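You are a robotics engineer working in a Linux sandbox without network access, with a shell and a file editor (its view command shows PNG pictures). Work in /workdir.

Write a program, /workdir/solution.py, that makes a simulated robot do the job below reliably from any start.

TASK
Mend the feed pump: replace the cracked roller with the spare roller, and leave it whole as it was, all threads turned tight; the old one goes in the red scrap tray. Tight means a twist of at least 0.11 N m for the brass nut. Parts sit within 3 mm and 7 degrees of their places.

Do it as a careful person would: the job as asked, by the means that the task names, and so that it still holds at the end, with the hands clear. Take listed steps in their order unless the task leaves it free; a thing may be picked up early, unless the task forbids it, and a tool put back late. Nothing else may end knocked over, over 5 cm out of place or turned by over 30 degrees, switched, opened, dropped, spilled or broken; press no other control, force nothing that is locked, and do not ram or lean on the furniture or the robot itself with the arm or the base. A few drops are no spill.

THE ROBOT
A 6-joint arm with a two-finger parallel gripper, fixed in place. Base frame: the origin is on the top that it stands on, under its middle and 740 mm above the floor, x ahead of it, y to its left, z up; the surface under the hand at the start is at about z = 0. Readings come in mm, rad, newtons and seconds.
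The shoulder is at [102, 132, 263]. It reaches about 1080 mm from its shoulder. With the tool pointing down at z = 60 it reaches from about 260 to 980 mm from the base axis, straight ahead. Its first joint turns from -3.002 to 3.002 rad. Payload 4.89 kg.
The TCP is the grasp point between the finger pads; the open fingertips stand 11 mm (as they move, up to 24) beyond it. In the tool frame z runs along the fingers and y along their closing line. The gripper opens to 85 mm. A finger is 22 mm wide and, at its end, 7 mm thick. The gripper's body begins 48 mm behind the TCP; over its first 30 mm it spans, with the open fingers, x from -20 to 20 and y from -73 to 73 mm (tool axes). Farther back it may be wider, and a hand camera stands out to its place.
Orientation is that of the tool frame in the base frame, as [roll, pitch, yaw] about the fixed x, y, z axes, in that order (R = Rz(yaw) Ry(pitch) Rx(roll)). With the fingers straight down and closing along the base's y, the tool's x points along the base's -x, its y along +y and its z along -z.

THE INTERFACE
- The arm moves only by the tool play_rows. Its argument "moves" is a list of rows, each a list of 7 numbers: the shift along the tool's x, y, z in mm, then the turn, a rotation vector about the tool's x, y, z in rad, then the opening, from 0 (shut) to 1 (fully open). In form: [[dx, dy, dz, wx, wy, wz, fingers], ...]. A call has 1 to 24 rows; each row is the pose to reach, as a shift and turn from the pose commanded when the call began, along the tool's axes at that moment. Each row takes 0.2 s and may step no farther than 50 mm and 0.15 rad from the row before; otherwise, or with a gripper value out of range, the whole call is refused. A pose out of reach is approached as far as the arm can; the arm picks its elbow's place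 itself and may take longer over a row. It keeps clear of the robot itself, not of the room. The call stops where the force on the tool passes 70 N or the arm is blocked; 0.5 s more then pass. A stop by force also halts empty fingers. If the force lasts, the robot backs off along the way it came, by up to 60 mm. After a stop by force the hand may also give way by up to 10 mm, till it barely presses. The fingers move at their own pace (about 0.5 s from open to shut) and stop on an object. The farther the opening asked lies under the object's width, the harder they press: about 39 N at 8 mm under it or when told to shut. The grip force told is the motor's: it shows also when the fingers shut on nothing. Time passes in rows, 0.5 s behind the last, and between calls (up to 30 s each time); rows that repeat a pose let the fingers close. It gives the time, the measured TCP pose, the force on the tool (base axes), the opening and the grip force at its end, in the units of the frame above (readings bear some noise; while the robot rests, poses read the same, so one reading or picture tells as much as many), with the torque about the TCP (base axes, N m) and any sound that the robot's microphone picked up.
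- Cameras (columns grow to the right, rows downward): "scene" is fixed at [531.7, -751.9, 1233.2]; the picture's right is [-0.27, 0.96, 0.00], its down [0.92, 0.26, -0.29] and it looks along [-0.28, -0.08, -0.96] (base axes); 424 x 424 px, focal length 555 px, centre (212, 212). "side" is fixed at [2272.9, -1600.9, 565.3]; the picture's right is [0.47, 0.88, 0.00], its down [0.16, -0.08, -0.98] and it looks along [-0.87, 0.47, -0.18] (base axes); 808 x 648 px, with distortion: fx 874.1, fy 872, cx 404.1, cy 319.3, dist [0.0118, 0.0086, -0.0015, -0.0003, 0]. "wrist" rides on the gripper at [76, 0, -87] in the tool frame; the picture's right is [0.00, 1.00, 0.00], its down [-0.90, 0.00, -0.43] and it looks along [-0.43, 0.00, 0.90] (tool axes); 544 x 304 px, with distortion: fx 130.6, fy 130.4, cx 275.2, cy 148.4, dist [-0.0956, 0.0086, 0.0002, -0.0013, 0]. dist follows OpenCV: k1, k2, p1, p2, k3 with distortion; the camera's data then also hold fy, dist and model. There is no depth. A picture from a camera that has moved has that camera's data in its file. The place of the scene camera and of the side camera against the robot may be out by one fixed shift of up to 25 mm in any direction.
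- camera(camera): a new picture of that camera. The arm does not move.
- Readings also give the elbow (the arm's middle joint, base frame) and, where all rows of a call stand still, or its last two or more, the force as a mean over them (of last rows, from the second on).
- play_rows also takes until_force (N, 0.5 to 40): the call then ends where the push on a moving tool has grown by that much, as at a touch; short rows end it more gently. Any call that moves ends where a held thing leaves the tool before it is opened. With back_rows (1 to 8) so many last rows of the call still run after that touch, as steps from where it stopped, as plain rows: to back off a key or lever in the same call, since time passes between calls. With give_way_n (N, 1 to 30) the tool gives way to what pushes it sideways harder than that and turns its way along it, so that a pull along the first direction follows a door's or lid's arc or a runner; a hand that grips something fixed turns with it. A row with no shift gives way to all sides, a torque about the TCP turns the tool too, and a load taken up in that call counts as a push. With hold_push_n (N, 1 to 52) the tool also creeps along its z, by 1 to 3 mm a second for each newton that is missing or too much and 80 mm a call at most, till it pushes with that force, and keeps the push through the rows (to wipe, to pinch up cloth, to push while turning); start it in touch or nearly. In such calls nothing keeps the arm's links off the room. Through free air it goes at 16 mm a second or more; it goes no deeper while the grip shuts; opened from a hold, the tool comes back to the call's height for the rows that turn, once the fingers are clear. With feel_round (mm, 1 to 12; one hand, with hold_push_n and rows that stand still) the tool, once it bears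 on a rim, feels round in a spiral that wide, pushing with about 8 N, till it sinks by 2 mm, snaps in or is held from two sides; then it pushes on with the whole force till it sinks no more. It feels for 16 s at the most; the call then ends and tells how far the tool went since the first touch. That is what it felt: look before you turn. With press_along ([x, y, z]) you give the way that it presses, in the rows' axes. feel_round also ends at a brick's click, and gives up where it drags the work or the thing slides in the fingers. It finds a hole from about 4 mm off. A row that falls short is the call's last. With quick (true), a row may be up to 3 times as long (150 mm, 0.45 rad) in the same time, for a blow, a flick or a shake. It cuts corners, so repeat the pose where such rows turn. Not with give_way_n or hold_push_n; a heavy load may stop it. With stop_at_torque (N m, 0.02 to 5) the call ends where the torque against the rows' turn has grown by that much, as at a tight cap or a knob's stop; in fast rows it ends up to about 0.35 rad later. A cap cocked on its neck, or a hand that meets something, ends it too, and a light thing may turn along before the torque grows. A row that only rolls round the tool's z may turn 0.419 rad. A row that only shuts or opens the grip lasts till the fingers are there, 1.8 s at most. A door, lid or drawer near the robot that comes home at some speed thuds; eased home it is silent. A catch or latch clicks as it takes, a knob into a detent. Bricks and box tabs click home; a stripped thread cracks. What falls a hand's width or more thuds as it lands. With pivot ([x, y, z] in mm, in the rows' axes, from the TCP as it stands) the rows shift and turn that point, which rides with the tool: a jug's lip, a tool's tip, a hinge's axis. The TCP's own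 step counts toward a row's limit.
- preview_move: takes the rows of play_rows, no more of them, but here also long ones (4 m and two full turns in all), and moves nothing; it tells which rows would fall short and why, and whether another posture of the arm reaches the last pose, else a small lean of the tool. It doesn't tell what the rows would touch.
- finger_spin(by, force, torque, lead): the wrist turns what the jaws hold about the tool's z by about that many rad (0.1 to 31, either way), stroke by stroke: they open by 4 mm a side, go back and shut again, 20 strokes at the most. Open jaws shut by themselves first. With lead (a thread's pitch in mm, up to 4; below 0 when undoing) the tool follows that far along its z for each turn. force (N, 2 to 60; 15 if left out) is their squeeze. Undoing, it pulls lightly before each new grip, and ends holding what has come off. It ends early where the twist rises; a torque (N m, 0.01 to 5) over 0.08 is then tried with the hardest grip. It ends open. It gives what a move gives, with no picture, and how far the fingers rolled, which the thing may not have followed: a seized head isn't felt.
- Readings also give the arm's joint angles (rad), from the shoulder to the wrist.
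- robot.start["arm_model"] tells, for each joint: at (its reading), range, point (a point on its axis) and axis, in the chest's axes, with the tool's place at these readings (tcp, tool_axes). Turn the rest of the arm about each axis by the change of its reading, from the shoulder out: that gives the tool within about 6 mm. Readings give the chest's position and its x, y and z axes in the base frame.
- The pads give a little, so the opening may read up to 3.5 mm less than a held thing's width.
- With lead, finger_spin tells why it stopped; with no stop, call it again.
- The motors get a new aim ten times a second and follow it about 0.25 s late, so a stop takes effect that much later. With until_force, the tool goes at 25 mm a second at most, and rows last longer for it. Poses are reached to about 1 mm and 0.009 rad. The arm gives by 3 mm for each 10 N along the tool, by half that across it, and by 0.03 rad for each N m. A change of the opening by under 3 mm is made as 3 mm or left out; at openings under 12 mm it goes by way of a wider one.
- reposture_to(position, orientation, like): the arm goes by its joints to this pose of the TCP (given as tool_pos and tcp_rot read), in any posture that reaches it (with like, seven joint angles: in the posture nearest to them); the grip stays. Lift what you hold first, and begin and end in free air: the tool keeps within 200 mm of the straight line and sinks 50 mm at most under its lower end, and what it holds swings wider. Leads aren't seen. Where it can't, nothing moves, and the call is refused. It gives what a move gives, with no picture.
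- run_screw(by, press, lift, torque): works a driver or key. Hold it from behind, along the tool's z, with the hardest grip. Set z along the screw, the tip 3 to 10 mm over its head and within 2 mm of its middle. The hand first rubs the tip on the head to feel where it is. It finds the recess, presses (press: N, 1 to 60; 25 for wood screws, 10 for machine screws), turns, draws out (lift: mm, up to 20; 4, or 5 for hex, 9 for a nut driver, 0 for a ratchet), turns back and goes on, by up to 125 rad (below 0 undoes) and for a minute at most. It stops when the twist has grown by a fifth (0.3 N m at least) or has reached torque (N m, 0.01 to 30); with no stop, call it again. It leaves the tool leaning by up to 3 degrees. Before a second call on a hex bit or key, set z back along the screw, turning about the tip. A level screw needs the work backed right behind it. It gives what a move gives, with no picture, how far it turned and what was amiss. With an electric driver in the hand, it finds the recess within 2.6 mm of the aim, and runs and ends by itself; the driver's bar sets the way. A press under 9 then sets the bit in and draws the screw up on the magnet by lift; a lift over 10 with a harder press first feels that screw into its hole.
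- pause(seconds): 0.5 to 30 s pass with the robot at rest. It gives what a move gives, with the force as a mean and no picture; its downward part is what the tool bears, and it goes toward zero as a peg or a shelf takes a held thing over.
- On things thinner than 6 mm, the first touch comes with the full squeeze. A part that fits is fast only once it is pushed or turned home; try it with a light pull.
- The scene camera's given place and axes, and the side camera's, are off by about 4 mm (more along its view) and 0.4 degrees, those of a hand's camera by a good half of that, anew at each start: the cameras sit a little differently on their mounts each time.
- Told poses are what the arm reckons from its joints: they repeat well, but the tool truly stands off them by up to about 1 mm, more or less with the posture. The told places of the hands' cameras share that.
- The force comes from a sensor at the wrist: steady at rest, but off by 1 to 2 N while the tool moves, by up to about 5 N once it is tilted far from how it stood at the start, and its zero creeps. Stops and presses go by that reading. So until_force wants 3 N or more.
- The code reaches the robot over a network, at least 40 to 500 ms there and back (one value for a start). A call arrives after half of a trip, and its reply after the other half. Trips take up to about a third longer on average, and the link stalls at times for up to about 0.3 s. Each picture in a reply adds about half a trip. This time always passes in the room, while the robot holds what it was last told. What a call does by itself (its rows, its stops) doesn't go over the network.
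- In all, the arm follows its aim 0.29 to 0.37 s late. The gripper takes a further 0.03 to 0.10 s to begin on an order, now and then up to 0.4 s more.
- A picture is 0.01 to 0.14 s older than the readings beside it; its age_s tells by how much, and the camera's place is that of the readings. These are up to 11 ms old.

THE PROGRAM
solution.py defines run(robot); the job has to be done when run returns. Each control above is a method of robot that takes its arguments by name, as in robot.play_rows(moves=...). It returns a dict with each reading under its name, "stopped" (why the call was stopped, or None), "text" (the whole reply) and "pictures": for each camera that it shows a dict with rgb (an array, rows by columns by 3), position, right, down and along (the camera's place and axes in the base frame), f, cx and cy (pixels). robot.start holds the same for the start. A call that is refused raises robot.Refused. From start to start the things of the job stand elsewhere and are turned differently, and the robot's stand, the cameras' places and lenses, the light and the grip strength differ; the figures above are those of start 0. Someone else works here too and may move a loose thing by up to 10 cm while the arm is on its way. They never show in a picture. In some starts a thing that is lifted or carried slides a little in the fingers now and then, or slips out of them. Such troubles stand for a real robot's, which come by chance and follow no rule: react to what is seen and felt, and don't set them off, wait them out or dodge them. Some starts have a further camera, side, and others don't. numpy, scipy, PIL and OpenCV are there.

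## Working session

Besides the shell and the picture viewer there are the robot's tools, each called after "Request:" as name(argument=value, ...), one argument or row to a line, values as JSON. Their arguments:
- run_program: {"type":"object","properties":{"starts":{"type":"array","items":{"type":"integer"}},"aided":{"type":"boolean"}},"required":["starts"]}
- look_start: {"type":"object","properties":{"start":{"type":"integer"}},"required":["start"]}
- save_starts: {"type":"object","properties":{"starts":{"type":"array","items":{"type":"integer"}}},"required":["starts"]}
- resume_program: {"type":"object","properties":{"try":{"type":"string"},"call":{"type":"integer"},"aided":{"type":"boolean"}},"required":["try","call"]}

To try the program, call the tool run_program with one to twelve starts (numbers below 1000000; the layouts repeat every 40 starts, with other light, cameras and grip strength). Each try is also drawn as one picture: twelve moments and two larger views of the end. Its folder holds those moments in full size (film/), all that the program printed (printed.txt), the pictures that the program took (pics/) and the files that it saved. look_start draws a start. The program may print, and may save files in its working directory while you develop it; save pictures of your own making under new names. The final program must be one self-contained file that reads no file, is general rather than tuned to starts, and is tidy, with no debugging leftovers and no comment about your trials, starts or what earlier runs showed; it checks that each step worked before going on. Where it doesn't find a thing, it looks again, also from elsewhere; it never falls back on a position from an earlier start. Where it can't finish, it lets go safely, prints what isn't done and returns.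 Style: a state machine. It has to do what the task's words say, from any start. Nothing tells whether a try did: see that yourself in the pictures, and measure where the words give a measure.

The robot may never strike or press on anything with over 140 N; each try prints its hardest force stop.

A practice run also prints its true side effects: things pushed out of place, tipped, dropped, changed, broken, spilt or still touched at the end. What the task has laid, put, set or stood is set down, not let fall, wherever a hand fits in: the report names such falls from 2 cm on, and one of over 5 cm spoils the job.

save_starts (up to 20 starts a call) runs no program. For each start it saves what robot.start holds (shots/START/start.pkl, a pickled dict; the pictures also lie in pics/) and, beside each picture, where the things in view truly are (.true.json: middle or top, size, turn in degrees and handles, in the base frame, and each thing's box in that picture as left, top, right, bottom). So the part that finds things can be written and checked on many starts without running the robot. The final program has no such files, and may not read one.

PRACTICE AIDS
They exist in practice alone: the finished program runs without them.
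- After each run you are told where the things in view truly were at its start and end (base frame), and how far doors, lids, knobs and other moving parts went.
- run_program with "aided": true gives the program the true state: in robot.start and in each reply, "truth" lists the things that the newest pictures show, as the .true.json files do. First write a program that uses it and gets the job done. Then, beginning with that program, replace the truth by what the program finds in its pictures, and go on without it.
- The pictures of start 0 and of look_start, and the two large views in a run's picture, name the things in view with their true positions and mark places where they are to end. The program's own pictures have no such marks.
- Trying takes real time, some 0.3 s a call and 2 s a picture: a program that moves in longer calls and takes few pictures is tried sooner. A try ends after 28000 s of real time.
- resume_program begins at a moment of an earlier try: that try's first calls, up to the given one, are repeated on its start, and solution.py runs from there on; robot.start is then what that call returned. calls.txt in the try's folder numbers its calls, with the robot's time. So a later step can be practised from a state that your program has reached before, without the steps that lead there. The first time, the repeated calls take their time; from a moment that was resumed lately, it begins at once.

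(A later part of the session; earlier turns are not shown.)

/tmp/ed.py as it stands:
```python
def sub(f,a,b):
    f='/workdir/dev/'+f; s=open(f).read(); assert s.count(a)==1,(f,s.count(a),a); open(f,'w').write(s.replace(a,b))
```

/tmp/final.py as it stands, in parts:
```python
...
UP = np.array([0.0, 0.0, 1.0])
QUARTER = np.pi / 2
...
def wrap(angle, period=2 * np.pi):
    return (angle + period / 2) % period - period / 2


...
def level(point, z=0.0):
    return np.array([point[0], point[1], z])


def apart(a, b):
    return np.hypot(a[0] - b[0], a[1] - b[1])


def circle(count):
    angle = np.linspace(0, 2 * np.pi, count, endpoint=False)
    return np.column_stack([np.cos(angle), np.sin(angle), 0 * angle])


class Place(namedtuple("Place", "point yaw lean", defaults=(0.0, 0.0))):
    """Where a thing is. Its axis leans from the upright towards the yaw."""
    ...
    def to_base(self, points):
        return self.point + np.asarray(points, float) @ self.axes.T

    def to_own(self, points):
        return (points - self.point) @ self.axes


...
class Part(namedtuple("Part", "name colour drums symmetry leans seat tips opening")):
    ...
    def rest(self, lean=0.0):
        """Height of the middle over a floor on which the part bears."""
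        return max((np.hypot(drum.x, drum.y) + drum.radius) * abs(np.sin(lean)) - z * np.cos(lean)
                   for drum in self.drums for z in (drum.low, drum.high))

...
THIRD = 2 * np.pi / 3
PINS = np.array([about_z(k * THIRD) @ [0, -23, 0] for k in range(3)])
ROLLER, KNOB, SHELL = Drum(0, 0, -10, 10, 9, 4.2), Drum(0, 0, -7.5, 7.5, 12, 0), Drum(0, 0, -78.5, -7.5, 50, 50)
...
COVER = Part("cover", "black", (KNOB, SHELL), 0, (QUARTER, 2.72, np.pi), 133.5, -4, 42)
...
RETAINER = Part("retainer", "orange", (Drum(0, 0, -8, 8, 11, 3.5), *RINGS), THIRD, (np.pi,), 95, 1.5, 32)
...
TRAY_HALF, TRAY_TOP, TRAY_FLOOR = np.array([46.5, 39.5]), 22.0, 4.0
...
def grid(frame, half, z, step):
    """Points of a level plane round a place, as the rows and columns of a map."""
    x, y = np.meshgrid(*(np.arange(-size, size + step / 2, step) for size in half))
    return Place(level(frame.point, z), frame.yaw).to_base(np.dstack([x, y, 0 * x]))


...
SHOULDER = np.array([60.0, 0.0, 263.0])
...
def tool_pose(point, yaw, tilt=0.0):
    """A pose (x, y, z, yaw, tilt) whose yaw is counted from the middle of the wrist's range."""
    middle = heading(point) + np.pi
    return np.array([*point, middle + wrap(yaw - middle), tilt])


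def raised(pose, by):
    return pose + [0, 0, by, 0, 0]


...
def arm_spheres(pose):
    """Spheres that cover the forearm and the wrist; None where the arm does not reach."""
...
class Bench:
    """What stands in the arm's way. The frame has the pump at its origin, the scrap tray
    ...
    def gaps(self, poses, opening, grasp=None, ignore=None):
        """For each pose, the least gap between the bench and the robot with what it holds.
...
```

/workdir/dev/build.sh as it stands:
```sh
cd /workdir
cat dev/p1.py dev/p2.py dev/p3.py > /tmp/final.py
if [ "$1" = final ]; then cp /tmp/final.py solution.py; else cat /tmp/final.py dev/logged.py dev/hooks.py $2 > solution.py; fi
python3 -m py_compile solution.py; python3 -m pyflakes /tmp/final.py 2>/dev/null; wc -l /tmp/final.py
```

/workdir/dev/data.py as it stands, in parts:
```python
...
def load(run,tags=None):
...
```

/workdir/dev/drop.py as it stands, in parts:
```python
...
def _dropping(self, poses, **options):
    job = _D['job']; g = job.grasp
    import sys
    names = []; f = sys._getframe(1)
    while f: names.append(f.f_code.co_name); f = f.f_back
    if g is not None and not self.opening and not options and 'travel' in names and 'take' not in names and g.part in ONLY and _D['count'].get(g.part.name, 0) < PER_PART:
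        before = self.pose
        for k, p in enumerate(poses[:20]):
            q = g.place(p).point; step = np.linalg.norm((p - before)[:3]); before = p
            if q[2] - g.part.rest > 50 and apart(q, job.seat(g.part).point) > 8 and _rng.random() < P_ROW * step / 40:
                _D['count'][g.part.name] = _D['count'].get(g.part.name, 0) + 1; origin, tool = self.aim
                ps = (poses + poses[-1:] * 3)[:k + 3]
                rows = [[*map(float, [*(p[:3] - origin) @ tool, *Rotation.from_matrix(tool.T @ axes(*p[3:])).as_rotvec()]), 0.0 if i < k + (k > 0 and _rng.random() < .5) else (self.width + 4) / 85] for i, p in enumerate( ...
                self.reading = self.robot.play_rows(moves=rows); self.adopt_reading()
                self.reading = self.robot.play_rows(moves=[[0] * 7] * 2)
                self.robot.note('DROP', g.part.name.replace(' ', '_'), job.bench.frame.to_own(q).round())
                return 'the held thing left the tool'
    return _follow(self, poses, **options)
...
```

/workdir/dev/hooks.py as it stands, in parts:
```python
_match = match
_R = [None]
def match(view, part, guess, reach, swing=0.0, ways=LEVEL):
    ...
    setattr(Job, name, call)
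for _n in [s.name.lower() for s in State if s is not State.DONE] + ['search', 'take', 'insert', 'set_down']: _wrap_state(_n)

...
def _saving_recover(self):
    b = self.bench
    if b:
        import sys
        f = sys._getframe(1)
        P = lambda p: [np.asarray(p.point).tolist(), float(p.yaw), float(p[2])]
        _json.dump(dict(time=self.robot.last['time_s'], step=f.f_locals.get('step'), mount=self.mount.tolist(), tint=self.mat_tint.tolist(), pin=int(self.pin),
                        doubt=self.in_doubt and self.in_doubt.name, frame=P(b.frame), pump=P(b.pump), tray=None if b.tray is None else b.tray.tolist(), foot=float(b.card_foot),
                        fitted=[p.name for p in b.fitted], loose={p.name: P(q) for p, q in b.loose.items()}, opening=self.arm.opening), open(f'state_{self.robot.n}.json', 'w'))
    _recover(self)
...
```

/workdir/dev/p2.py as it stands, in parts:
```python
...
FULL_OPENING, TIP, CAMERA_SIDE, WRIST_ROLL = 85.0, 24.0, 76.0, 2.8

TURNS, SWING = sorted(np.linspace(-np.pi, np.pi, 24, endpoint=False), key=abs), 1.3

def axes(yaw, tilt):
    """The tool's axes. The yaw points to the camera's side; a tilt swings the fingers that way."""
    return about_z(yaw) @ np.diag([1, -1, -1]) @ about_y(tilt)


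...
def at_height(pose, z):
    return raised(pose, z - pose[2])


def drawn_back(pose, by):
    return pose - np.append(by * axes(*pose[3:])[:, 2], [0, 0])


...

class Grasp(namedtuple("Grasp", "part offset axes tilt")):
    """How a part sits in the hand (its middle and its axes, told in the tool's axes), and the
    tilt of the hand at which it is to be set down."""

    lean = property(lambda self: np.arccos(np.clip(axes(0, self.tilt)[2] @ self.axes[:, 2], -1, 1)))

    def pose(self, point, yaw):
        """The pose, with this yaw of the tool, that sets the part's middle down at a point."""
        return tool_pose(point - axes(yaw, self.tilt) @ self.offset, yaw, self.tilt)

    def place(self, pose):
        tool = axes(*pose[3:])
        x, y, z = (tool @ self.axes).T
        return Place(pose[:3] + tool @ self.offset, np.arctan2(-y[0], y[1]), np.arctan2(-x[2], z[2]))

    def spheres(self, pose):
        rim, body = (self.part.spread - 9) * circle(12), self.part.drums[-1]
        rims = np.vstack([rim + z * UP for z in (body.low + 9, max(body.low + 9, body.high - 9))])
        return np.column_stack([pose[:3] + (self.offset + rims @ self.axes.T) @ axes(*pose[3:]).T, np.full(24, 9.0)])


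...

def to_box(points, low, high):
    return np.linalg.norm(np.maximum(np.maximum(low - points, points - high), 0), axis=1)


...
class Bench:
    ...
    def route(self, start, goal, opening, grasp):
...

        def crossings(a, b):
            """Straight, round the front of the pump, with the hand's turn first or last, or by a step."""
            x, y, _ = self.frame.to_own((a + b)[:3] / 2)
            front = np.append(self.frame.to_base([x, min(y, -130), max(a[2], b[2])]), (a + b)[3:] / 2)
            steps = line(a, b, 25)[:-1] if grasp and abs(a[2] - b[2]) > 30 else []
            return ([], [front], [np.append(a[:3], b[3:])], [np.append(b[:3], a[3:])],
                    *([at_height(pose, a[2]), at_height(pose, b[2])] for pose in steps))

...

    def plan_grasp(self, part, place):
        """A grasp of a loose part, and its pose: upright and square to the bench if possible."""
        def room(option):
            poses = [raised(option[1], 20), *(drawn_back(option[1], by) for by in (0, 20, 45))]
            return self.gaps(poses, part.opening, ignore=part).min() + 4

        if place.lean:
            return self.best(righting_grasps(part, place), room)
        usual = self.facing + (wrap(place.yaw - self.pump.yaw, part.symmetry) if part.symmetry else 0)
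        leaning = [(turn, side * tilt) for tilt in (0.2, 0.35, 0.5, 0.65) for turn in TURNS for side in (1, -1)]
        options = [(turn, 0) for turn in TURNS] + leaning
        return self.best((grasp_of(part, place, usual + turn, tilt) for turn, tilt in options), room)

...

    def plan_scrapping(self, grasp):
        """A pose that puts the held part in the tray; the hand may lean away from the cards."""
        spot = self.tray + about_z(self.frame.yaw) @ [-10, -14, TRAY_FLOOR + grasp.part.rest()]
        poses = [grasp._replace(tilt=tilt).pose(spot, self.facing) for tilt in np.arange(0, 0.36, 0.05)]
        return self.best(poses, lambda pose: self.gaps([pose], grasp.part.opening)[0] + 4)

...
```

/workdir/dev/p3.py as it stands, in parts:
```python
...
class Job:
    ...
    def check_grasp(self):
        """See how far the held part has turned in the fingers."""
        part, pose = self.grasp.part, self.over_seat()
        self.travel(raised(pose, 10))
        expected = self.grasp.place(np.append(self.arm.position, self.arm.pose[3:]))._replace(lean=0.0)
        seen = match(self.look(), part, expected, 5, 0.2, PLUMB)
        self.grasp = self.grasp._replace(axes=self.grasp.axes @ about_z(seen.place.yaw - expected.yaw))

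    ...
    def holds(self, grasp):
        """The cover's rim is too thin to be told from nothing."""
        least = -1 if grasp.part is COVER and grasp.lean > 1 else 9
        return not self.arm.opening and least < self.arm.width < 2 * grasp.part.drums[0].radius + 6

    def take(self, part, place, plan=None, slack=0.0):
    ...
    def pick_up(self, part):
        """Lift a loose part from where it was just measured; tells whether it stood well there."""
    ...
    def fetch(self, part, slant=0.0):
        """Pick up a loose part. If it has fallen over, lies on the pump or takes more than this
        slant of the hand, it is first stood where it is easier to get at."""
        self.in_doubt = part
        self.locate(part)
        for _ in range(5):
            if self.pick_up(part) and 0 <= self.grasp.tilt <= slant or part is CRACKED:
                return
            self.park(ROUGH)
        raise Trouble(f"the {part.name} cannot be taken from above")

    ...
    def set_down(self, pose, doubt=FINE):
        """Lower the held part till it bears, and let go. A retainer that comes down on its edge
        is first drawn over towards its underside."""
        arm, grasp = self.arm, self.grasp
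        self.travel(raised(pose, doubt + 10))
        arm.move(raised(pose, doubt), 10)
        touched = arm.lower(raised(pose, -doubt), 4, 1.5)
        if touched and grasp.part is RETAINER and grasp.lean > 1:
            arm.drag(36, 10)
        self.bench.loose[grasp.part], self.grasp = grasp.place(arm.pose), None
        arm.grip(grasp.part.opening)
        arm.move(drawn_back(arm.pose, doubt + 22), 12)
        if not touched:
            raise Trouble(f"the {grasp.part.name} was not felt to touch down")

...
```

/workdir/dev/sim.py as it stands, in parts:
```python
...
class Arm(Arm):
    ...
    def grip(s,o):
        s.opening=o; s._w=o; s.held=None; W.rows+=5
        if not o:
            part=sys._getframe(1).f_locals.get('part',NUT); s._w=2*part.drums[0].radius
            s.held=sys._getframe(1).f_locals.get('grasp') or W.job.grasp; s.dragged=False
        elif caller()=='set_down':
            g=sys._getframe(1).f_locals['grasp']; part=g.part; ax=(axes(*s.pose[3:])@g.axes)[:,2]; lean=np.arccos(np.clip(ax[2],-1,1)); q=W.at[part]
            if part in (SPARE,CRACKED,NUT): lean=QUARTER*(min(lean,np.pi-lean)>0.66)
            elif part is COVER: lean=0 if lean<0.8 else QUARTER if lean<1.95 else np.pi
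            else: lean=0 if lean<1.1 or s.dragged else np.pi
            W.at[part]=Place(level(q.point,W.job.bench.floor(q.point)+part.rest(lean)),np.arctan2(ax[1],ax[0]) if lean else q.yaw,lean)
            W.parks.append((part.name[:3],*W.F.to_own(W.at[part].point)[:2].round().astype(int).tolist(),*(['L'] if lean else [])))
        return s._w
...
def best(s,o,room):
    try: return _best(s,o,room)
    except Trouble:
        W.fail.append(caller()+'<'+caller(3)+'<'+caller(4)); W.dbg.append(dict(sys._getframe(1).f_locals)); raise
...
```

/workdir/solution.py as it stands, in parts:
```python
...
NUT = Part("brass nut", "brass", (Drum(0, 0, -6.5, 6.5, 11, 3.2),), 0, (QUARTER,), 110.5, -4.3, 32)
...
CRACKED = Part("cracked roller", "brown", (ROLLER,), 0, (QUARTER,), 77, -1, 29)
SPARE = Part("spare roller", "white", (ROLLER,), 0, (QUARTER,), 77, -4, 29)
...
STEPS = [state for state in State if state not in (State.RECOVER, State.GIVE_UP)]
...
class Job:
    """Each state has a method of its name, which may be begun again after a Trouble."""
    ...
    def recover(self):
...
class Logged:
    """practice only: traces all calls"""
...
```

```bash
cd /workdir; cat > /tmp/fm.py <<'EOF'
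exec(open('/tmp/final.py').read())
import json,sys
s=int(sys.argv[1])
T={x['name']:x for x in json.load(open(f'/workdir/shots/{s}/pics/000_scene.true.json'))['things']}
F=Place(level(T['pump cover']['centre']),np.radians(T['pump cover']['yaw'])); B=Bench(F); B.tray=F.to_base([270,-5,0]); B.card_foot=62; B.fitted=set()
print('shoulder',F.to_own(SHOULDER).round())
yaws=np.linspace(-np.pi,np.pi,24,endpoint=False)
for x,y in eval(sys.argv[2]):
    out=[]
    for t in (0,0.3,0.6,0.85,-0.3,-0.6):
        r=''
        for w in yaws:
            p=tool_pose(F.to_base([x,y,28]),B.facing+w,t)
            g=B.gaps([p,raised(p,30)],30).min()
            r+='-' if arm_spheres(p) is None else 'x' if g<0 else 'o' if g<12 else '#'
        out.append(r)
    print(f'{x:5d},{y:5d}',' '.join(out))
EOF
echo "           tilt 0                   0.3                      0.6                      0.85                     -0.3                     -0.6"; python3 /tmp/fm.py 0 '[(x,y) for y in (0,-60,-120,-180) for x in (-320,-200,-130,0,150) if (x,y) not in((0,0),(0,-60))]'; python3 /tmp/fm.py 1 '[(x,y) for y in (-60,-120,-180) for x in (-320,-200,150)]'
```

```text
           tilt 0                   0.3                      0.6                      0.85                     -0.3                     -0.6
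shoulder [-155.  760.  263.]
 -320,    0 oooooooooooooooooooooo-- xxxxxxoooo#######ooxxx-- xxxxxxxxxx---x###oxxxx-- xxxxxxxx-------xoxxxxx-- #####ooxxxxxxxxxxxoooo-- -x###oxxxxxxxxxxxxxxxx--
 -200,    0 -oooooooooooooooooooooo- xxxxxxo###########oxxxx- -xxxxxxo###ox####oxxxxx- -xxxxxxoo------xooxxxxx- -#####oxxxxxxxxxxxo####- -###ooxxxxxxxxxxxxxo##--
 -130,    0 -oooooooooooooooooooooo- -xxxxxo####ooooooxxxxxx- -xxxxxxo###ooxxoooxxxxx- -xxxxxxoo-------xxxxxxx- -ooooxxxxxxxxxxxxxo####- -xxxxxxxxxxxxxxxxxxo###-
  150,    0 --xxxxxxxxxxxxxxxxxxxxxx --xxxxxxooooooooooxxxxxx --xxxxxoo#-------xxxxxxx --xxxxxxo---------xxxxxx --ooooxxxxxxxxxxxxxxoooo -----xxxxxxxxxxxxxxxxo--
 -320,  -60 ######################-- xxxxooooooooo#####ooox-- xxxxxxxx--------oooxxx-- xxxxxxx----------xxxxx-- o#####oooxxxxxxxoooooo-- ----oooxxxxxxxxxxxxx----
 -200,  -60 -######################- -xxooo##############oox- -xxxxxo#o-------o#oxxxx- -xxxxxxx---------oxxxxx- -#######ooxxxxxooo#####- ----o#xxxxxxxxxxxxo#o---
 -130,  -60 -o#########ooo#########- -xxoo#######oooo###ooxo- -xxxxxo#o-------oooxxxx- -xxxxxoo---------xxxxxx- -ooo###oxxoxxxxoo######- ----ooxxxxxxxxxxxxo#o---
  150,  -60 --oooooooooooooooooooooo --xxxooooo--------xxxxxx --xxxxooo----------xxxxx --xxxxxo-----------xxxxx ------xxxxxxxxxxxooooo-- -------xxxxxxxxxxxxoo---
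 -320, -120 oooooooooooooooooooooo-- oooooox----------ooooo-- xxxxxx------------xxxx-- xxxxxx------------xxxx-- -----ooooooooooooox----- ------xxxxxxxxxxxx------
 -200, -120 -######################- -ooo###o---------o###oo- -xxxxoo-----------ooxxx- -xxxxx------------xxxxx- -----o###ooooooo###o---- ------ooxxxxxxxxxoo-----
 -130, -120 -######################- -ooo####---------o####o- -xxxxoo-----------ooxxx- -xxxxxx-----------xxxxx- -----o####oooooo####---- ------ooxxxxxxxxxoo-----
    0, -120 --#ooooooo##o##ooooooo## -ooooxxo----------xxoooo --xxxxx------------xxxxx --xxxxx------------xxxxx ------xxoooxxxoooxxo---- -------xxxxxxxxxxxx-----
  150, -120 ------------------------ --xxxoo--------------xxx --xxxox--------------xxx --xxxxx--------------xxx ---------xxxxxxxxoo----- ---------xxxxxxxxox-----
 -320, -180 ------------------------ xxx-----------------xx-- xxxx---------------xxx-- xxxxx--------------xxx-- --------xxxxxxx--------- -------xxxxxxxxx--------
 -200, -180 ------------------------ -ooox---------------xoo- -xxxx--------------xxxx- -xxxx--------------xxxx- --------xooooooox------- -------xxxxxxxxxx-------
 -130, -180 ------------------------ -oooo---------------xoo- -xxxxx--------------xxx- -xxxxx--------------xxx- --------xoooooooo------- --------xxxxxxxxxx------
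    0, -180 ------------------------ -oooo----------------xoo --xxxx---------------xxx --xxxx---------------xx- ---------xooooooo------- ---------xxxxxxxxx------
  150, -180 ------------------------ ------------------------ --xxx------------------x --xxxx----------------xx ------------------------ -----------xxxxxx-------
shoulder [-122.  718.  263.]
 -320,  -60 ######################-- xxxxoooooo#########oox-- xxxxxxxx------o###oxxx-- xxxxxxx---------ooxxxx-- #######ooxxxxxxxoooooo-- --o###oxxxxxxxxxxxxx----
 -200,  -60 #######################- xxxoo###############oox- xxxxxo####----#####xxxx- -xxxxxoo--------##oxxx-- -#######ooxxxxxoo#####-- --####xxxxxxxxxxxo####--
  150,  -60 --###################### --xxxoo###########oooxxx --xxxxoo##-------xoxxxxx --xxxxxoo---------xxxxxx --####oooxxxxxxxxoo##### -----xoxxxxxxxxxxxxo##--
 -320, -120 ######################-- oooooooox------######o-- xxxxxxx---------o##oxx-- xxxxxx-----------ooxxx-- ---######ooooooooooox--- ----o##oxxxxxxxxxxx-----
 -200, -120 #######################- oo#########--##########- xxxxoo#o--------o###oxx- -xxxxxo----------ooxxx-- -##########ooo########-- ----o###oxxxxxxxoo#o----
  150, -120 --###################### --oooo###---------ooooox --xxo###-----------xxxxx --xxxooo-----------xxxxx ------oooooxxxoooo###--- -------xxxxxxxxxxo##----
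 -320, -180 ------------------------ ooooo-------------oo##-- xxxxx-------------xooo-- xxxxx-------------xxxx-- ------oo###oooooo------- ------xoooxxxxxxx-------
 -200, -180 -######################- ######o-----------#####- -xxooo------------ooooo- -xxxxx------------xxxxx- ------############o----- ------oooooxxxxooo------
  150, -180 ------------------------ --oooo---------------xxx --xooox--------------xxx --xxxxx--------------xxx ---------xxxoooooo------ ---------xxxxxxooox-----
```

```bash
cd /workdir; cat > /tmp/e3.py <<'EOF'
exec(open('/tmp/ed.py').read())
s=open('/workdir/dev/p2.py').read()
a=s.index('class Grasp('); b=s.index('def to_box(')
s=s[:a]+'''class Grasp(namedtuple("Grasp", "part width offset axes tilt lean")):
    """How a part sits in the hand (its middle and its axes, told in the tool's axes), the hand's
    tilt for setting it down, and the lean in which it then comes to rest."""

    lean_held = property(lambda self: np.arccos(np.clip(axes(0, self.tilt)[2] @ self.axes[:, 2], -1, 1)))

    def pose(self, point, yaw):
        """The pose, with this yaw of the tool, that sets the part's middle down at a point."""
        return tool_pose(point - axes(yaw, self.tilt) @ self.offset, yaw, self.tilt)

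    def place(self, pose):
        tool = axes(*pose[3:])
        across = tool @ self.axes[:, 1]
        return Place(pose[:3] + tool @ self.offset, np.arctan2(-across[0], across[1]), self.lean)

    def spheres(self, pose):
        rim, body = (self.part.spread - 9) * circle(12), self.part.drums[-1]
        rims = np.vstack([rim + z * UP for z in (body.low + 9, max(body.low + 9, body.high - 9))])
        return np.column_stack([pose[:3] + (self.offset + rims @ self.axes.T) @ axes(*pose[3:]).T, np.full(24, 9.0)])


def grasp_of(part, place, yaw, tilt=0.0):
    """A grasp of the part at its place, and the pose in which it is made. Upside down, the cover
    is taken by its rim and the retainer by a ring."""
    tool, width = axes(yaw, tilt), 2 * part.drums[0].radius
    own = tool.T @ place.axes
    if place.lean > QUARTER:
        width, handle = (3, [0, SHELL.radius - 1, SHELL.low + 10]) if part is COVER else (15, PINS[0] - 4.5 * UP)
        offset = [0, 0, TIP - 4] - own @ handle
    elif place.lean and part is not COVER:
        offset = np.array([0, 0, TIP - 2])
    else:
        offset = [0, 0, TIP - 10] - (part.tips + abs(own[:, 2]) @ [11, 0, 10]) * own[:, 2]
    return Grasp(part, width, offset, own, tilt, place.lean), tool_pose(place.point - tool @ offset, yaw, tilt)


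def handholds(part, place):
    """The places that look alike for a fallen part, each with the hand's yaw for gripping it."""
    turns = {COVER: TURNS[::3] if place.lean == np.pi else [0], RETAINER: [0, THIRD, -THIRD]}.get(part, [0, np.pi])
    return [(place._replace(yaw=place.yaw + turn), place.yaw + turn - QUARTER * (part is RETAINER)) for turn in turns]


def righting_grasps(part, place):
    """The hand takes a fallen part leaning one way and sets it down leaning the other way, so that
    it tips upright. An overturned cover first tips onto its side."""
    low, high = (-0.6, 0.7) if place.lean == np.pi else (-0.5, 0.6)
    lean = QUARTER if part is COVER and place.lean > QUARTER else 0.0
    for (same, yaw), (turn, first, last) in itertools.product(handholds(part, place), ((0, low, high), (np.pi, high, low))):
        grasp, pose = grasp_of(part, same, yaw + turn, first)
        yield grasp._replace(tilt=last, lean=lean), pose


def moving_grasps(part, place):
    """Grasps that carry a fallen part as it lies."""
    tilts = (0,) if part is COVER else (0, 0.25, -0.25, 0.45, -0.45)
    turns = (0, np.pi) if part in (COVER, RETAINER) else (0, QUARTER)
    for tilt, turn, (same, yaw) in itertools.product(tilts, turns, handholds(part, place)):
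        yield grasp_of(part, same, yaw + turn, tilt)


'''+s[b:]
a=s.index('    def plan_grasp('); b=s.index('    def plan_scrapping(')
s=s[:a]+'''    def room_to_take(self, part, pose):
        poses = [raised(pose, 20), *(drawn_back(pose, by) for by in (0, 20, 45))]
        return self.gaps(poses, part.opening, ignore=part).min() + 4

    def plan_grasp(self, part, place):
        """A grasp of a loose part, and its pose: upright and square to the bench if possible.
        A fallen part is moved as it lies only where there is little room to right it."""
        def room(option):
            return min(self.room_to_take(part, option[1]), 6 if option[0].lean == place.lean > 0 else np.inf)

        if place.lean:
            return self.best([*righting_grasps(part, place), *moving_grasps(part, place)], room)
        usual = self.facing + (wrap(place.yaw - self.pump.yaw, part.symmetry) if part.symmetry else 0)
        leaning = [(turn, side * tilt) for tilt in (0.2, 0.35, 0.5, 0.65) for turn in TURNS for side in (1, -1)]
        options = [(turn, 0) for turn in TURNS] + leaning
        return self.best((grasp_of(part, place, usual + turn, tilt) for turn, tilt in options), room)

    def plan_parking(self, grasp, near):
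        """A pose that puts the held part on the mat, near a point and well away from the rest."""
        part = grasp.part
        others = [(place.point, other.spread + 40 * (COVER in (part, other))) for other, place in self.loose.items()]
        others += [(self.tray, TRAY_HALF[0] + 40 * (part is COVER)), (self.pump.point, 85)]

        def drawback(point):
            crowding = sum(max(0, size + part.spread + 45 - apart(point, other)) for other, size in others)
            astray = abs(apart(point, near) - 300 * (part is COVER))
            return 5 * crowding + astray + 1.5 * apart(point, SHOULDER)

        def room(pose):
            """The hand also has to get away, and to come back for the part."""
            gap = self.gaps([pose, raised(pose, 45), raised(pose, 130)], part.opening, grasp).min()
            if gap <= 0:
                return gap
            place = grasp.place(pose)
            returns = righting_grasps(part, place) if place.lean else [grasp_of(part, place, self.facing)]
            return min(gap, self.room_to_take(part, pose), max(self.room_to_take(part, back) for _, back in returns) - 4)

        spots = grid(Place(self.frame.to_base([0, -120, 0]), self.frame.yaw), (320, 80), part.rest(grasp.lean_held), 20)
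        spots = sorted(spots.reshape(-1, 3), key=drawback)[:150]
        turns = TURNS if grasp.tilt or grasp.lean else (0,)
        return self.best((grasp.pose(spot, self.facing + turn) for spot in spots for turn in turns), room)

'''+s[b:]
open('/workdir/dev/p2.py','w').write(s)
sub('p2.py','''TURNS, SWING = sorted(np.linspace(-np.pi, np.pi, 24, endpoint=False), key=abs), 1.3''','''TURNS = sorted(np.linspace(-np.pi, np.pi, 24, endpoint=False), key=abs)''')
sub('p2.py','''        def crossings(a, b):
            """Straight, round the front of the pump, with the hand's turn first or last, or by a step."""
''','''        def upright(pose):
            x = self.frame.to_own(pose[:3])[0]
            return np.append(self.frame.to_base([x, -70, pose[2]]), [pose[3], 0])

        def crossings(a, b):
            """Straight, round the front of the pump, with the hand's turn first or last, by a step,
            or along the middle of the mat with the hand upright."""
''')
sub('p2.py','''                    *([at_height(pose, a[2]), at_height(pose, b[2])] for pose in steps))''','''                    *([at_height(pose, a[2]), at_height(pose, b[2])] for pose in steps),
                    [upright(a), upright(b)])''')
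sub('p3.py','''        """The cover's rim is too thin to be told from nothing."""
        least = -1 if grasp.part is COVER and grasp.lean > 1 else 9
        return not self.arm.opening and least < self.arm.width < 2 * grasp.part.drums[0].radius + 6
''','''        return not self.arm.opening and -13 < self.arm.width - grasp.width < 6
''')
sub('p3.py','''if touched and grasp.part is RETAINER and grasp.lean > 1:''','''if touched and grasp.part is RETAINER and grasp.lean_held > grasp.lean + 1:''')
sub('p3.py','''self.arm.pose[3:]))._replace(lean=0.0)''','''self.arm.pose[3:]))''')
sub('p3.py','''        for _ in range(5):
            if self.pick_up(part)''','''        for _ in range(6):
            if self.pick_up(part)''')
sub('sim.py','''s._w=2*part.drums[0].radius
''','''s._w=getattr(sys._getframe(1).f_locals.get('grasp'),'width',22)
''')
sub('sim.py','''np.arctan2(ax[1],ax[0]) if lean else q.yaw''','''np.arctan2(ax[1],ax[0]) if lean==QUARTER else q.yaw''')
EOF
python3 /tmp/e3.py; sh dev/build.sh; (LYING=1 timeout 560 python3 dev/sim.py 'range(0,40)' 0.3 '[1]' > /tmp/s1.txt 2>&1 &  LYING=1 timeout 560 python3 dev/sim.py 'range(0,40)' 0.3 '[2]' > /tmp/s2.txt 2>&1; wait); cut -c1-230 /tmp/s1.txt /tmp/s2.txt
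```

```text
1327 /tmp/final.py
13/1 FAIL ['plan_grasp<pg<pick_up', 'plan_grasp<pg<pick_up'] 2s MOVED,spa,70,-221,1.6,1.8 ARM 17 HAND 13  
16/1 ok  8s MOVED,cov,-151,-60,2.7,-1.9 Gcov,2.8,0.0 cov,-320,-40,L Gcov,-1.6,-0.6 cov,-180,-40,L Gcov,1.6,-0.5 cov,-320,-40 ARM 22 HAND -17 ('fit_cover/fetch/fetch/park/set_down', [-101, -89, 118], 1.6, 0.7)  
20/1 FAIL ['plan_grasp<pg<pick_up', 'plan_grasp<pg<pick_up'] 4s MOVED,ret,227,-125,3.1,-2.1 ARM 11 HAND 13  
22/1 ok  12s MOVED,cov,-327,-43 ARM 5 ('fit_retainer/fetch/fetch/pick_up/take/lower', [131, -134, 32], -2.0, 0.25) HAND 12  
36/1 ok  14s MOVED,cov,-258,9,2.7,-0.3 Gcov,-1.8,-0.5 cov,-180,-40,L Gcov,1.6,-0.5 cov,-320,-40 ARM 17 HAND -17 ('fit_cover/fetch/fetch/park/set_down', [-117, -74, 120], 1.2, 0.49)  
39/1 ok  11s MOVED,cov,-367,-5,3.1,0.8 Gcov,-0.7,0.0 cov,-180,-40,L Gcov,1.3,-0.6 cov,-180,-40,L Gcov,1.6,-0.5 cov,-320,-40 ARM 8 HAND -17 ('fit_cover/fetch/fetch/park/set_down', [-101, -89, 118], 1.6, 0.7)  
0/2 ok  6s MOVED,cov,-186,-34,3.1,0.9 Gcov,1.4,-0.6 cov,-180,-40,L Gcov,1.6,-0.5 cov,-320,-40 ARM 11 HAND -17 ('fit_cover/fetch/fetch/park/set_down', [-101, -89, 118], 1.6, 0.7)  
4/2 ok  7s MOVED,cov,-225,-51,2.7,-1.8 cov,-320,-60,L Gcov,-2.4,-0.6 cov,-180,-40,L Gcov,1.6,-0.5 cov,-320,-40 ARM 22 HAND -17 ('fit_cover/fetch/fetch/park/set_down', [-101, -89, 185], 1.6, 0.7)  
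5/2 ok  20s MOVED,ret,-79,-204,3.1,2.4 Gret,2.4,0.25 ret,180,-40,L Gret,2.1,-0.6 ret,160,-60 ARM 5 ('fit_retainer/fetch/fetch/pick_up/take/lower', [-61, -184, 32], 2.4, 0.25) HAND 12  
11/2 FAIL ['plan_grasp<pg<pick_up', 'plan_grasp<pg<pick_up'] 4s MOVED,bra,88,-248,1.6,-2.0 ARM 17 HAND 13 ('FAR', ('give_up', [12, -146, 166], -1.6, 0.0)) 
14/2 ok  33s MOVED,cov,-160,-41,2.7,-1.2 Gcov,-2.7,-0.5 cov,-220,-40,L Gcov,1.6,-0.5 cov,-180,-40 ARM 4 ('fit_retainer/fetch/fetch/pick_up/take/lower', [-123, 22, 32], 1.6, 0.0) HAND -17 ('fit_cover/fetch/fetch/park/set_down', [-1
15/2 FAIL ['route<travel<look_down', 'route<travel<look_down'] 11s MOVED,ret,-51,-146,3.1,-0.1 Gret,0.9,0.0 ret,-80,-140,L Gret,-2.1,-0.6 ret,-40,-160 ARM 25 HAND 12 ('FAR', ('give_up', [15, -192, 181], 1.0, 0.7)) 
20/2 ok  10s MOVED,cov,-306,-104,3.1,-3.1 Gcov,-1.8,-0.6 cov,-180,-40,L Gcov,1.6,-0.5 cov,-320,-40 ARM 11 HAND -17 ('fit_cover/fetch/fetch/park/set_down', [-283, -60, 113], 1.6, 0.7)  
21/2 ok  36s MOVED,ret,19,-201,3.1,-2.1 Gret,-2.1,0.45 ret,-80,-100,L Gret,1.6,-0.6 ret,-120,-120 ARM 2 ('fit_retainer/fetch/fetch/pick_up/take/lower', [-8, -185, 31], -2.1, 0.45) HAND 11  
27/2 FAIL ['plan_grasp<pg<pick_up', 'route<travel<look_down'] 3s MOVED,bra,145,-194,1.6,0.3 ARM 17 HAND 9 ('FAR', ('give_up', [222, -92, 168], 1.6, 0.0)) 
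28/2 ok  12s MOVED,cov,-203,-23,2.7,-2.9 Gcov,1.8,0.0 cov,120,-140,L Gcov,1.3,-0.6 cov,-100,-140,L Gcov,-1.8,-0.5 cov,220,-180 ARM 11 HAND -17 ('fit_cover/fetch/fetch/park/set_down', [-164, -72, 118], -1.8, 0.7)  
32/2 ok  7s MOVED,cov,-388,4,2.7,2.5 Gcov,0.9,0.0 cov,-180,-40,L Gcov,1.3,-0.6 cov,100,-140,L Gcov,-1.3,-0.5 cov,-180,-40 ARM 16 HAND -17 ('fit_cover/fetch/fetch/park/set_down', [11, -113, 118], -1.3, 0.7)  
37/2 ok  13s MOVED,cov,-282,-59,3.1,1.1 Gcov,-1.3,-0.6 cov,-180,-40,L Gcov,1.6,-0.5 cov,-320,-40 ARM 7 HAND -17 ('fit_cover/fetch/fetch/park/set_down', [-101, -89, 118], 1.6, 0.7)  
39/2 ok  18s MOVED,bra,209,-139,1.6,3.0 Gbra,-1.7,0.6 bra,-100,-100 ARM -8 ('fit_nut/fetch/fetch/pick_up/take/lower', [197, -138, 29], -1.7, 0.6) HAND 1 ('fit_roller/fetch/fetch/pick_up/take/lower', [-191, 38, 29], 0.6, 0.45)  
```

```bash
cd /workdir; cat > dev/mkresume.py <<'EOF'
"""mkresume.py run n : solution.py that goes on from the recover at call n"""
import sys,json,os
S=json.load(open(f'/workdir/runs/{sys.argv[1]}/state_{sys.argv[2]}.json'))
open('/tmp/resume.py','w').write(f'''
_S = {S!r}
def run(robot):
    _R[0] = robot = Logged(robot); robot.n = {sys.argv[2]}
    job = Job(robot); N = {{p.name: p for p in (COVER, NUT, RETAINER, CRACKED, SPARE)}}
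    P = lambda p: Place(np.array(p[0]), p[1], QUARTER if p[2] == 1 else p[2])
    job.mount, job.mat_tint, job.pin, job.in_doubt = np.array(_S['mount']), np.array(_S['tint']), _S['pin'], N.get(_S['doubt'])
    b = job.bench = Bench(P(_S['frame'])); b.pump, b.tray, b.card_foot = P(_S['pump']), np.array(_S['tray']), _S['foot']
    b.fitted, b.loose = {{N[k] for k in _S['fitted']}}, {{N[k]: P(v) for k, v in _S['loose'].items()}}
    job.arm.opening = _S['opening']; robot.axis = (b.frame.point, b.frame.yaw)
    step = _S['step']; _OFFSET[0] = step
    try: job.recover()
    except Trouble as t: print('first recover', t)
    STEPS[:] = STEPS[step:]
    job.run()
''')
os.system('sh /workdir/dev/build.sh dev /tmp/resume.py')
print(S['step'],S['doubt'],S['time'])
EOF
cat > /tmp/e4.py <<'EOF'
exec(open('/tmp/ed.py').read())
sub('p2.py','for by in (0, 20, 45))]','for by in (0, 25, 52))]')
sub('hooks.py',"_R = [None]","_R = [None]; _OFFSET = [0]")
sub('hooks.py',"step=f.f_locals.get('step')","step=f.f_locals.get('step', 0) + _OFFSET[0] * (f.f_code.co_name == 'run' and 'job' not in f.f_locals)")
sub('hooks.py',"['search', 'take', 'insert', 'set_down']","['search', 'take', 'insert', 'set_down', 'pick_up']")
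sub('drop.py',"g.part.rest >","g.part.rest() >")
EOF
python3 /tmp/e4.py; ls runs/018_start{16,21,22}/state*; sed -n 1,3p runs/018_start21/calls.txt; python3 dev/d.py 018 | grep -A12 -E "^(16|21|22) " | cut -c1-150 | head -40
```

```text
runs/018_start16/state_106.json
runs/018_start16/state_128.json
runs/018_start16/state_147.json
runs/018_start16/state_194.json
runs/018_start16/state_220.json
runs/018_start16/state_244.json
runs/018_start16/state_300.json
runs/018_start16/state_316.json
runs/018_start16/state_328.json
runs/018_start16/state_341.json
runs/018_start16/state_356.json
runs/018_start16/state_368.json
runs/018_start16/state_381.json
runs/018_start16/state_393.json
runs/018_start21/state_106.json
runs/018_start21/state_131.json
runs/018_start21/state_190.json
runs/018_start21/state_201.json
runs/018_start21/state_212.json
runs/018_start21/state_225.json
runs/018_start21/state_237.json
runs/018_start21/state_248.json
runs/018_start21/state_259.json
runs/018_start21/state_270.json
runs/018_start22/state_109.json
runs/018_start22/state_131.json
runs/018_start22/state_149.json
runs/018_start22/state_168.json
runs/018_start22/state_193.json
runs/018_start22/state_214.json
runs/018_start22/state_258.json
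runs/018_start22/state_286.json
runs/018_start22/state_324.json
runs/018_start22/state_339.json
runs/018_start22/state_353.json
runs/018_start22/state_368.json
runs/018_start22/state_382.json
runs/018_start22/state_399.json
runs/018_start22/state_414.json
runs/018_start22/state_428.json
1 1.5 s play_rows
2 1.8 s camera
3 3.4 s play_rows
16 Not done: put the retainer back; screw t 
   106 brass [47, -25, 119] -> [76, -157, 7] t0 
   128 retai [32, -18, 140] -> [1, -6, 95] t0 
   147 retai [125, -49, 140] -> ? 
   194 spare [-123, -103, 76] -> ? 
   220 spare [-65, -62, 122] -> ? 
   244 spare [-92, -130, 122] -> ? [the fingers met something on the] [the retainer is no longer where ]
17 Not done: unscrew the brass nut; lift th 
   106 brass [-55, -19, 119] -> [-372, -272, -733] t180 [the brass nut is not to be seen]
18 Not done: fit the spare roller; put the  
   130 retai [2, -37, 143] -> [0, -6, 95] t0 
   152 retai [2, -37, 143] -> [0, -6, 95] t0 
   171 retai [2, -38, 143] -> [24, -96, 8] t0 
--
21 Not done: put the retainer back; screw t 
   106 brass [-92, -28, 73] -> [-106, -34, 7] t0 
   131 retai [-90, -81, 94] -> [-147, -57, 8] t180 [the retainer is no longer where ] [the fingers met something on the]
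22 Not done: put the retainer back; screw t 
   109 brass [-112, -34, 73] -> [-112, -40, 11] t90 
   131 retai [-21, -36, 140] -> [0, -6, 95] t0 
   149 retai [-21, -36, 140] -> [0, -6, 95] t0 
   168 retai [-43, -65, 140] -> ? 
   193 crack [34, -33, 148] -> ? 
   214 crack [34, -33, 148] -> ? 
   258 spare [58, -23, 119] -> ? 
   286 spare [-31, -22, 134] -> ? [the fingers met something on the]
23 The pump is mended. 
   109 brass [-45, -27, 119] -> [-41, -47, 62] t0 
   131 retai [-21, -19, 140] -> [0, -6, 95] t0 
   173 crack [110, -109, 122] -> [126, -12, 10] t0 
```

```bash
cd /workdir; sed -n 188,191p runs/018_start21/calls.txt; python3 dev/mkresume.py 018_start21 190
```

```text
188 343.4 s play_rows
189 345.4 s play_rows
190 345.6 s camera
191 348.5 s play_rows
1327 /tmp/final.py
7 retainer 345.4
```

Request:
resume_program(
  try="018_start21",
  call=190,
  aided=true,
)

```text
start 21: the program ran to its end; ended at 730 s after 151 calls; force stops 0; side effects: none; picture: runs/020_start21/film.png
truly, at the start (base frame, mm): spare roller middle [122.0, -872.0, 10.0], turned -130.0 degrees; pump roller middle [235.0, -749.0, 77.0], turned 0.0 degrees; pump roller middle [195.0, -749.0, 77.0], turned 0.0 degrees; roller retainer middle [215.0, -766.0, 95.0], turned 0.0 degrees; brass nut middle [215.0, -760.0, 110.0], turned 0.0 degrees; pump cover middle [215.0, -760.0, 98.0], turned 0.0 degrees; cracked roller middle [215.0, -783.0, 77.0], turned 0.0 degrees; red scrap tray inside top [485.0, -765.0, 4.0], turned 0.0 degrees; pump leaflet middle [-79.0, -579.0, 133.0], turned -1.0 degrees; air sparger middle [76.0, -415.0, 71.0], turned 180.0 degrees; acidity probe middle [29.0, -414.0, 61.0], turned 180.0 degrees; oxygen probe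 middle [-19.0, -414.0, 61.0], turned 180.0 degrees; harvest tube middle [53.0, -366.0, 63.0], turned -180.0 degrees; stirrer shaft middle [5.0, -366.0, 72.0], turned -180.0 degrees; feed pump middle [215.0, -766.0, 57.0], turned 0.0 degrees; exhaust condenser middle [-43.0, -366.0, 54.0], turned -180.0 degrees
truly, at the end (base frame, mm): spare roller middle [215.0, -783.0, 77.0], turned -131.0 degrees; pump roller middle [235.0, -748.0, 77.0], turned 0.0 degrees; pump roller middle [195.0, -748.0, 77.0], turned 0.0 degrees; roller retainer middle [215.0, -766.0, 95.0], turned 0.0 degrees; brass nut middle [215.0, -760.0, 110.0], turned 10.0 degrees; pump cover middle [215.0, -760.0, 98.0], turned 0.0 degrees; cracked roller middle [474.0, -781.0, 14.0], turned 0.0 degrees; red scrap tray inside top [485.0, -765.0, 4.0], turned 0.0 degrees; feed pump middle [215.0, -766.0, 57.0], turned 0.0 degrees; fermenter leaflet middle [380.0, -564.0, 133.0], turned 180.0 degrees; scrap tray middle [485.0, -765.0, 11.0], turned 0.0 degrees; pump leaflet middle [-79.0, -579.0, 133.0], turned -1.0 degrees
The pump is mended.
```

```bash
cd /workdir; sed -n 1,75p runs/020_start21/trace.txt | sed -E 's/ Tz[-0-9.]+//; s/ J[-0-9.]+//; s/the commanded pose.*//' | cut -c1-190
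```

```text
   # STATE recover
191 play3  t347 p[60.7, -817.3, 96.8] F[0.1, 0.0, -0.2] w32.3 T0.00  
192 play8  t350 p[210.1, -815.8, 339.9] F[0.0, 0.0, -0.1] w32.3 T0.00  
193 PIC recover
194 play9  t354 p[60.4, -893.4, 54.0] F[0.3, -0.2, 0.3] w32.3 T0.00  
195 PIC recover
   # M fit retainer e0.26 c0.99 d[0.1, 0.2, 0.0] err [-6.8, 0.3, 0.0] T180
   # M fit retainer e0.43 c1.00 d[0.3, 0.1, 0.0] err [-6.7, 0.2, 0.0] T180
   # STATE fit_retainer
196 play5  t357 p[210.6, -833.5, 122.4] F[-0.5, -0.2, 0.0] w32.3 T0.00  
197 PIC fit_retainer
   # M sight rotor e0.61 c1.00 d[2.2, -1.9, 0.0] err [3.3, -2.7, 0.0] yaw 0.4
198 play5  t360 p[60.5, -892.9, 53.6] F[0.3, 0.0, 0.8] w32.3 T0.01  
199 PIC fit_retainer
   # M fit retainer e0.30 c0.99 d[-0.3, 0.1, 0.0] err [-6.9, 0.2, 0.0] T180
   # M fit retainer e0.47 c1.00 d[-0.2, 0.1, 0.0] err [-6.8, 0.3, 0.0] T180
   # > pick_up retainer
   # > take retainer
200 play2  t362 p[60.5, -892.9, 53.4] F[0.36, 0.12, 0.76] w32.3 T0.00  
201 play23  t367 p[51.3, -838.0, 74.5] F[-0.2, 0.3, 0.2] w32.3 T0.00  
202 play6  t370 p[51.4, -837.6, 60.8] F[0.3, -0.6, 0.6] w32.3 T0.00  
203 play10 {'until_force': 6} t373 p[51.4, -837.9, 33.0] F[0.4, 0.0, 0.9] w32.3 T0.00  
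204 play2  t374 p[51.3, -837.9, 33.0] F[0.09, 0.05, 0.93] w14.7 T0.00  
205 play2  t376 p[51.0, -837.9, 52.7] F[-0.4, 0.2, -0.8] w14.7 T0.00  
   # > set_down 
206 play6  t383 p[10.4, -807.6, 70.7] F[-0.1, 0.1, 0.4] w14.7 T0.00  
207 play1  t384 p[10.3, -808.0, 60.8] F[0.0, 0.3, 0.5] w14.7 T0.01  
208 play24 {'until_force': 4} t389 p[10.4, -808.1, 32.9] F[0.1, 0.2, 1.6] w14.7 T0.00  stopped in row 22: the force on the tool changed by as much as was asked; the commanded po
209 play2  t391 p[10.4, -808.1, 32.9] F[0.22, 0.41, 0.94] w31.5 T0.01  
210 play5  t393 p[10.4, -807.7, 82.6] F[0.1, -0.2, -0.3] w31.5 T0.01  
211 play18  t398 p[30.2, -873.0, 53.6] F[0.2, 0.3, 0.3] w31.5 T0.00  
212 PIC set_down
   # M fit retainer e0.28 c1.00 d[-0.2, -0.7, 0.0] err [-6.4, 3.2, 0.0] T180
   # M fit retainer e0.48 c1.00 d[-0.1, -0.6, 0.0] err [-6.3, 3.3, 0.0] T180
   # > pick_up retainer
   # > take retainer
213 play2  t400 p[30.2, -872.9, 53.5] F[0.02, 0.29, 0.09] w31.5 T0.00  
214 play18  t404 p[49.9, -808.2, 73.9] F[-0.5, -0.5, -0.1] w31.5 T0.00  
215 play6  t407 p[50.1, -808.8, 60.1] F[0.2, -0.2, 0.7] w31.5 T0.00  
216 play10 {'until_force': 6} t410 p[50.1, -808.9, 32.2] F[0.3, 0.5, 1.0] w31.5 T0.00  
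217 play2  t411 p[50.1, -808.9, 32.3] F[0.3, 0.32, 1.28] w14.7 T0.00  
218 play2  t413 p[50.1, -809.1, 52.0] F[-0.4, -0.3, 0.0] w14.7 T0.00  
   # > set_down 
219 play24  t422 p[22.6, -807.7, 64.7] F[0.1, 0.1, -0.1] w14.7 T0.01  
220 play11  t426 p[10.1, -807.9, 70.2] F[0.3, 0.2, 0.1] w14.7 T0.00  
221 play1  t427 p[10.1, -807.8, 60.2] F[0.4, -0.1, 0.4] w14.7 T0.00  
222 play24 {'until_force': 4} t432 p[10.1, -808.1, 32.2] F[0.1, 0.6, 1.3] w14.7 T0.00  stopped in row 22: the force on the tool changed by as much as was asked; the commanded po
223 play2  t434 p[10.1, -808.1, 32.1] F[0.33, 0.69, 1.0] w32.3 T0.00  
224 play5  t436 p[10.0, -807.9, 82.2] F[-0.4, 0.4, 0.4] w32.3 T0.00  
225 play18  t440 p[29.8, -872.3, 53.1] F[0.4, 0.7, 0.3] w32.3 T0.00  
226 PIC set_down
   # M fit retainer e0.28 c0.99 d[-0.3, -0.3, 0.0] err [3.5, 3.7, 0.0] T180
   # M fit retainer e0.48 c1.00 d[-0.3, -0.1, 0.0] err [3.5, 3.9, 0.0] T180
   # > pick_up retainer
   # > take retainer
227 play2  t442 p[29.8, -872.3, 53.0] F[0.39, 0.79, 0.17] w32.3 T0.00  
228 play19  t447 p[80.0, -825.9, 63.7] F[-0.1, -0.5, 0.8] w32.3 T0.60  
229 play6  t450 p[73.3, -822.0, 51.8] F[0.5, -0.4, 1.3] w32.3 T0.60  
230 play6  t452 p[74.0, -821.1, 52.4] F[0.6, -0.2, 1.2] w32.3 T0.60  
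231 play10 {'until_force': 6} t455 p[59.7, -813.4, 29.3] F[0.8, -0.5, 0.9] w32.3 T0.60  
232 play2  t456 p[60.0, -813.4, 29.5] F[0.76, -0.72, 1.01] w14.7 T0.60  
233 play2  t458 p[59.8, -813.2, 49.5] F[0.5, -0.3, 0.1] w14.7 T0.60  
   # > set_down 
234 play12  t461 p[58.9, -876.0, 106.4] F[0.5, 3.2, -1.2] w14.7 T0.70  
235 play1  t462 p[58.6, -876.0, 96.2] F[0.3, 3.0, -0.3] w14.7 T0.70  
236 play24 {'until_force': 4} t468 p[58.6, -876.2, 61.0] F[0.3, 3.4, 0.0] w14.7 T0.70  
237 play14 {'until_force': 4} t470 p[58.9, -875.8, 56.3] F[0.8, 2.9, 0.5] w14.7 T0.70  stopped in row 6: the force on the tool changed by as much as was asked; the commanded pos
238 play18 {'hold_push_n': 10, 'press_along': [-0.6442176872376909, -0.0012181281402308067, 0.7648412172562059]} t475 p[23.0, -876.3, 49.8] F[0.8, 2.3, 4.5] w14.7 T0.71  
239 play2  t477 p[22.9, -876.2, 49.7] F[0.79, 3.59, -0.19] w31.5 T0.71  
240 play5  t479 p[-8.9, -875.8, 85.8] F[0.4, 3.1, -0.7] w31.5 T0.70  
241 play6  t481 p[-9.3, -825.6, 86.6] F[-0.4, 0.0, 0.4] w31.5 T0.01  
242 play14  t485 p[35.0, -825.4, 50.7] F[-0.7, 0.8, 0.0] w31.5 T0.01  
243 play2  t486 p[34.6, -875.5, 50.8] F[-0.2, 0.9, 0.0] w31.5 T0.01  
244 PIC set_down
   # M fit retainer e0.34 c0.94 d[-6.2, 2.5, 0.0] err [-1.3, 1.1, 0.0] yaw 0.4
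```

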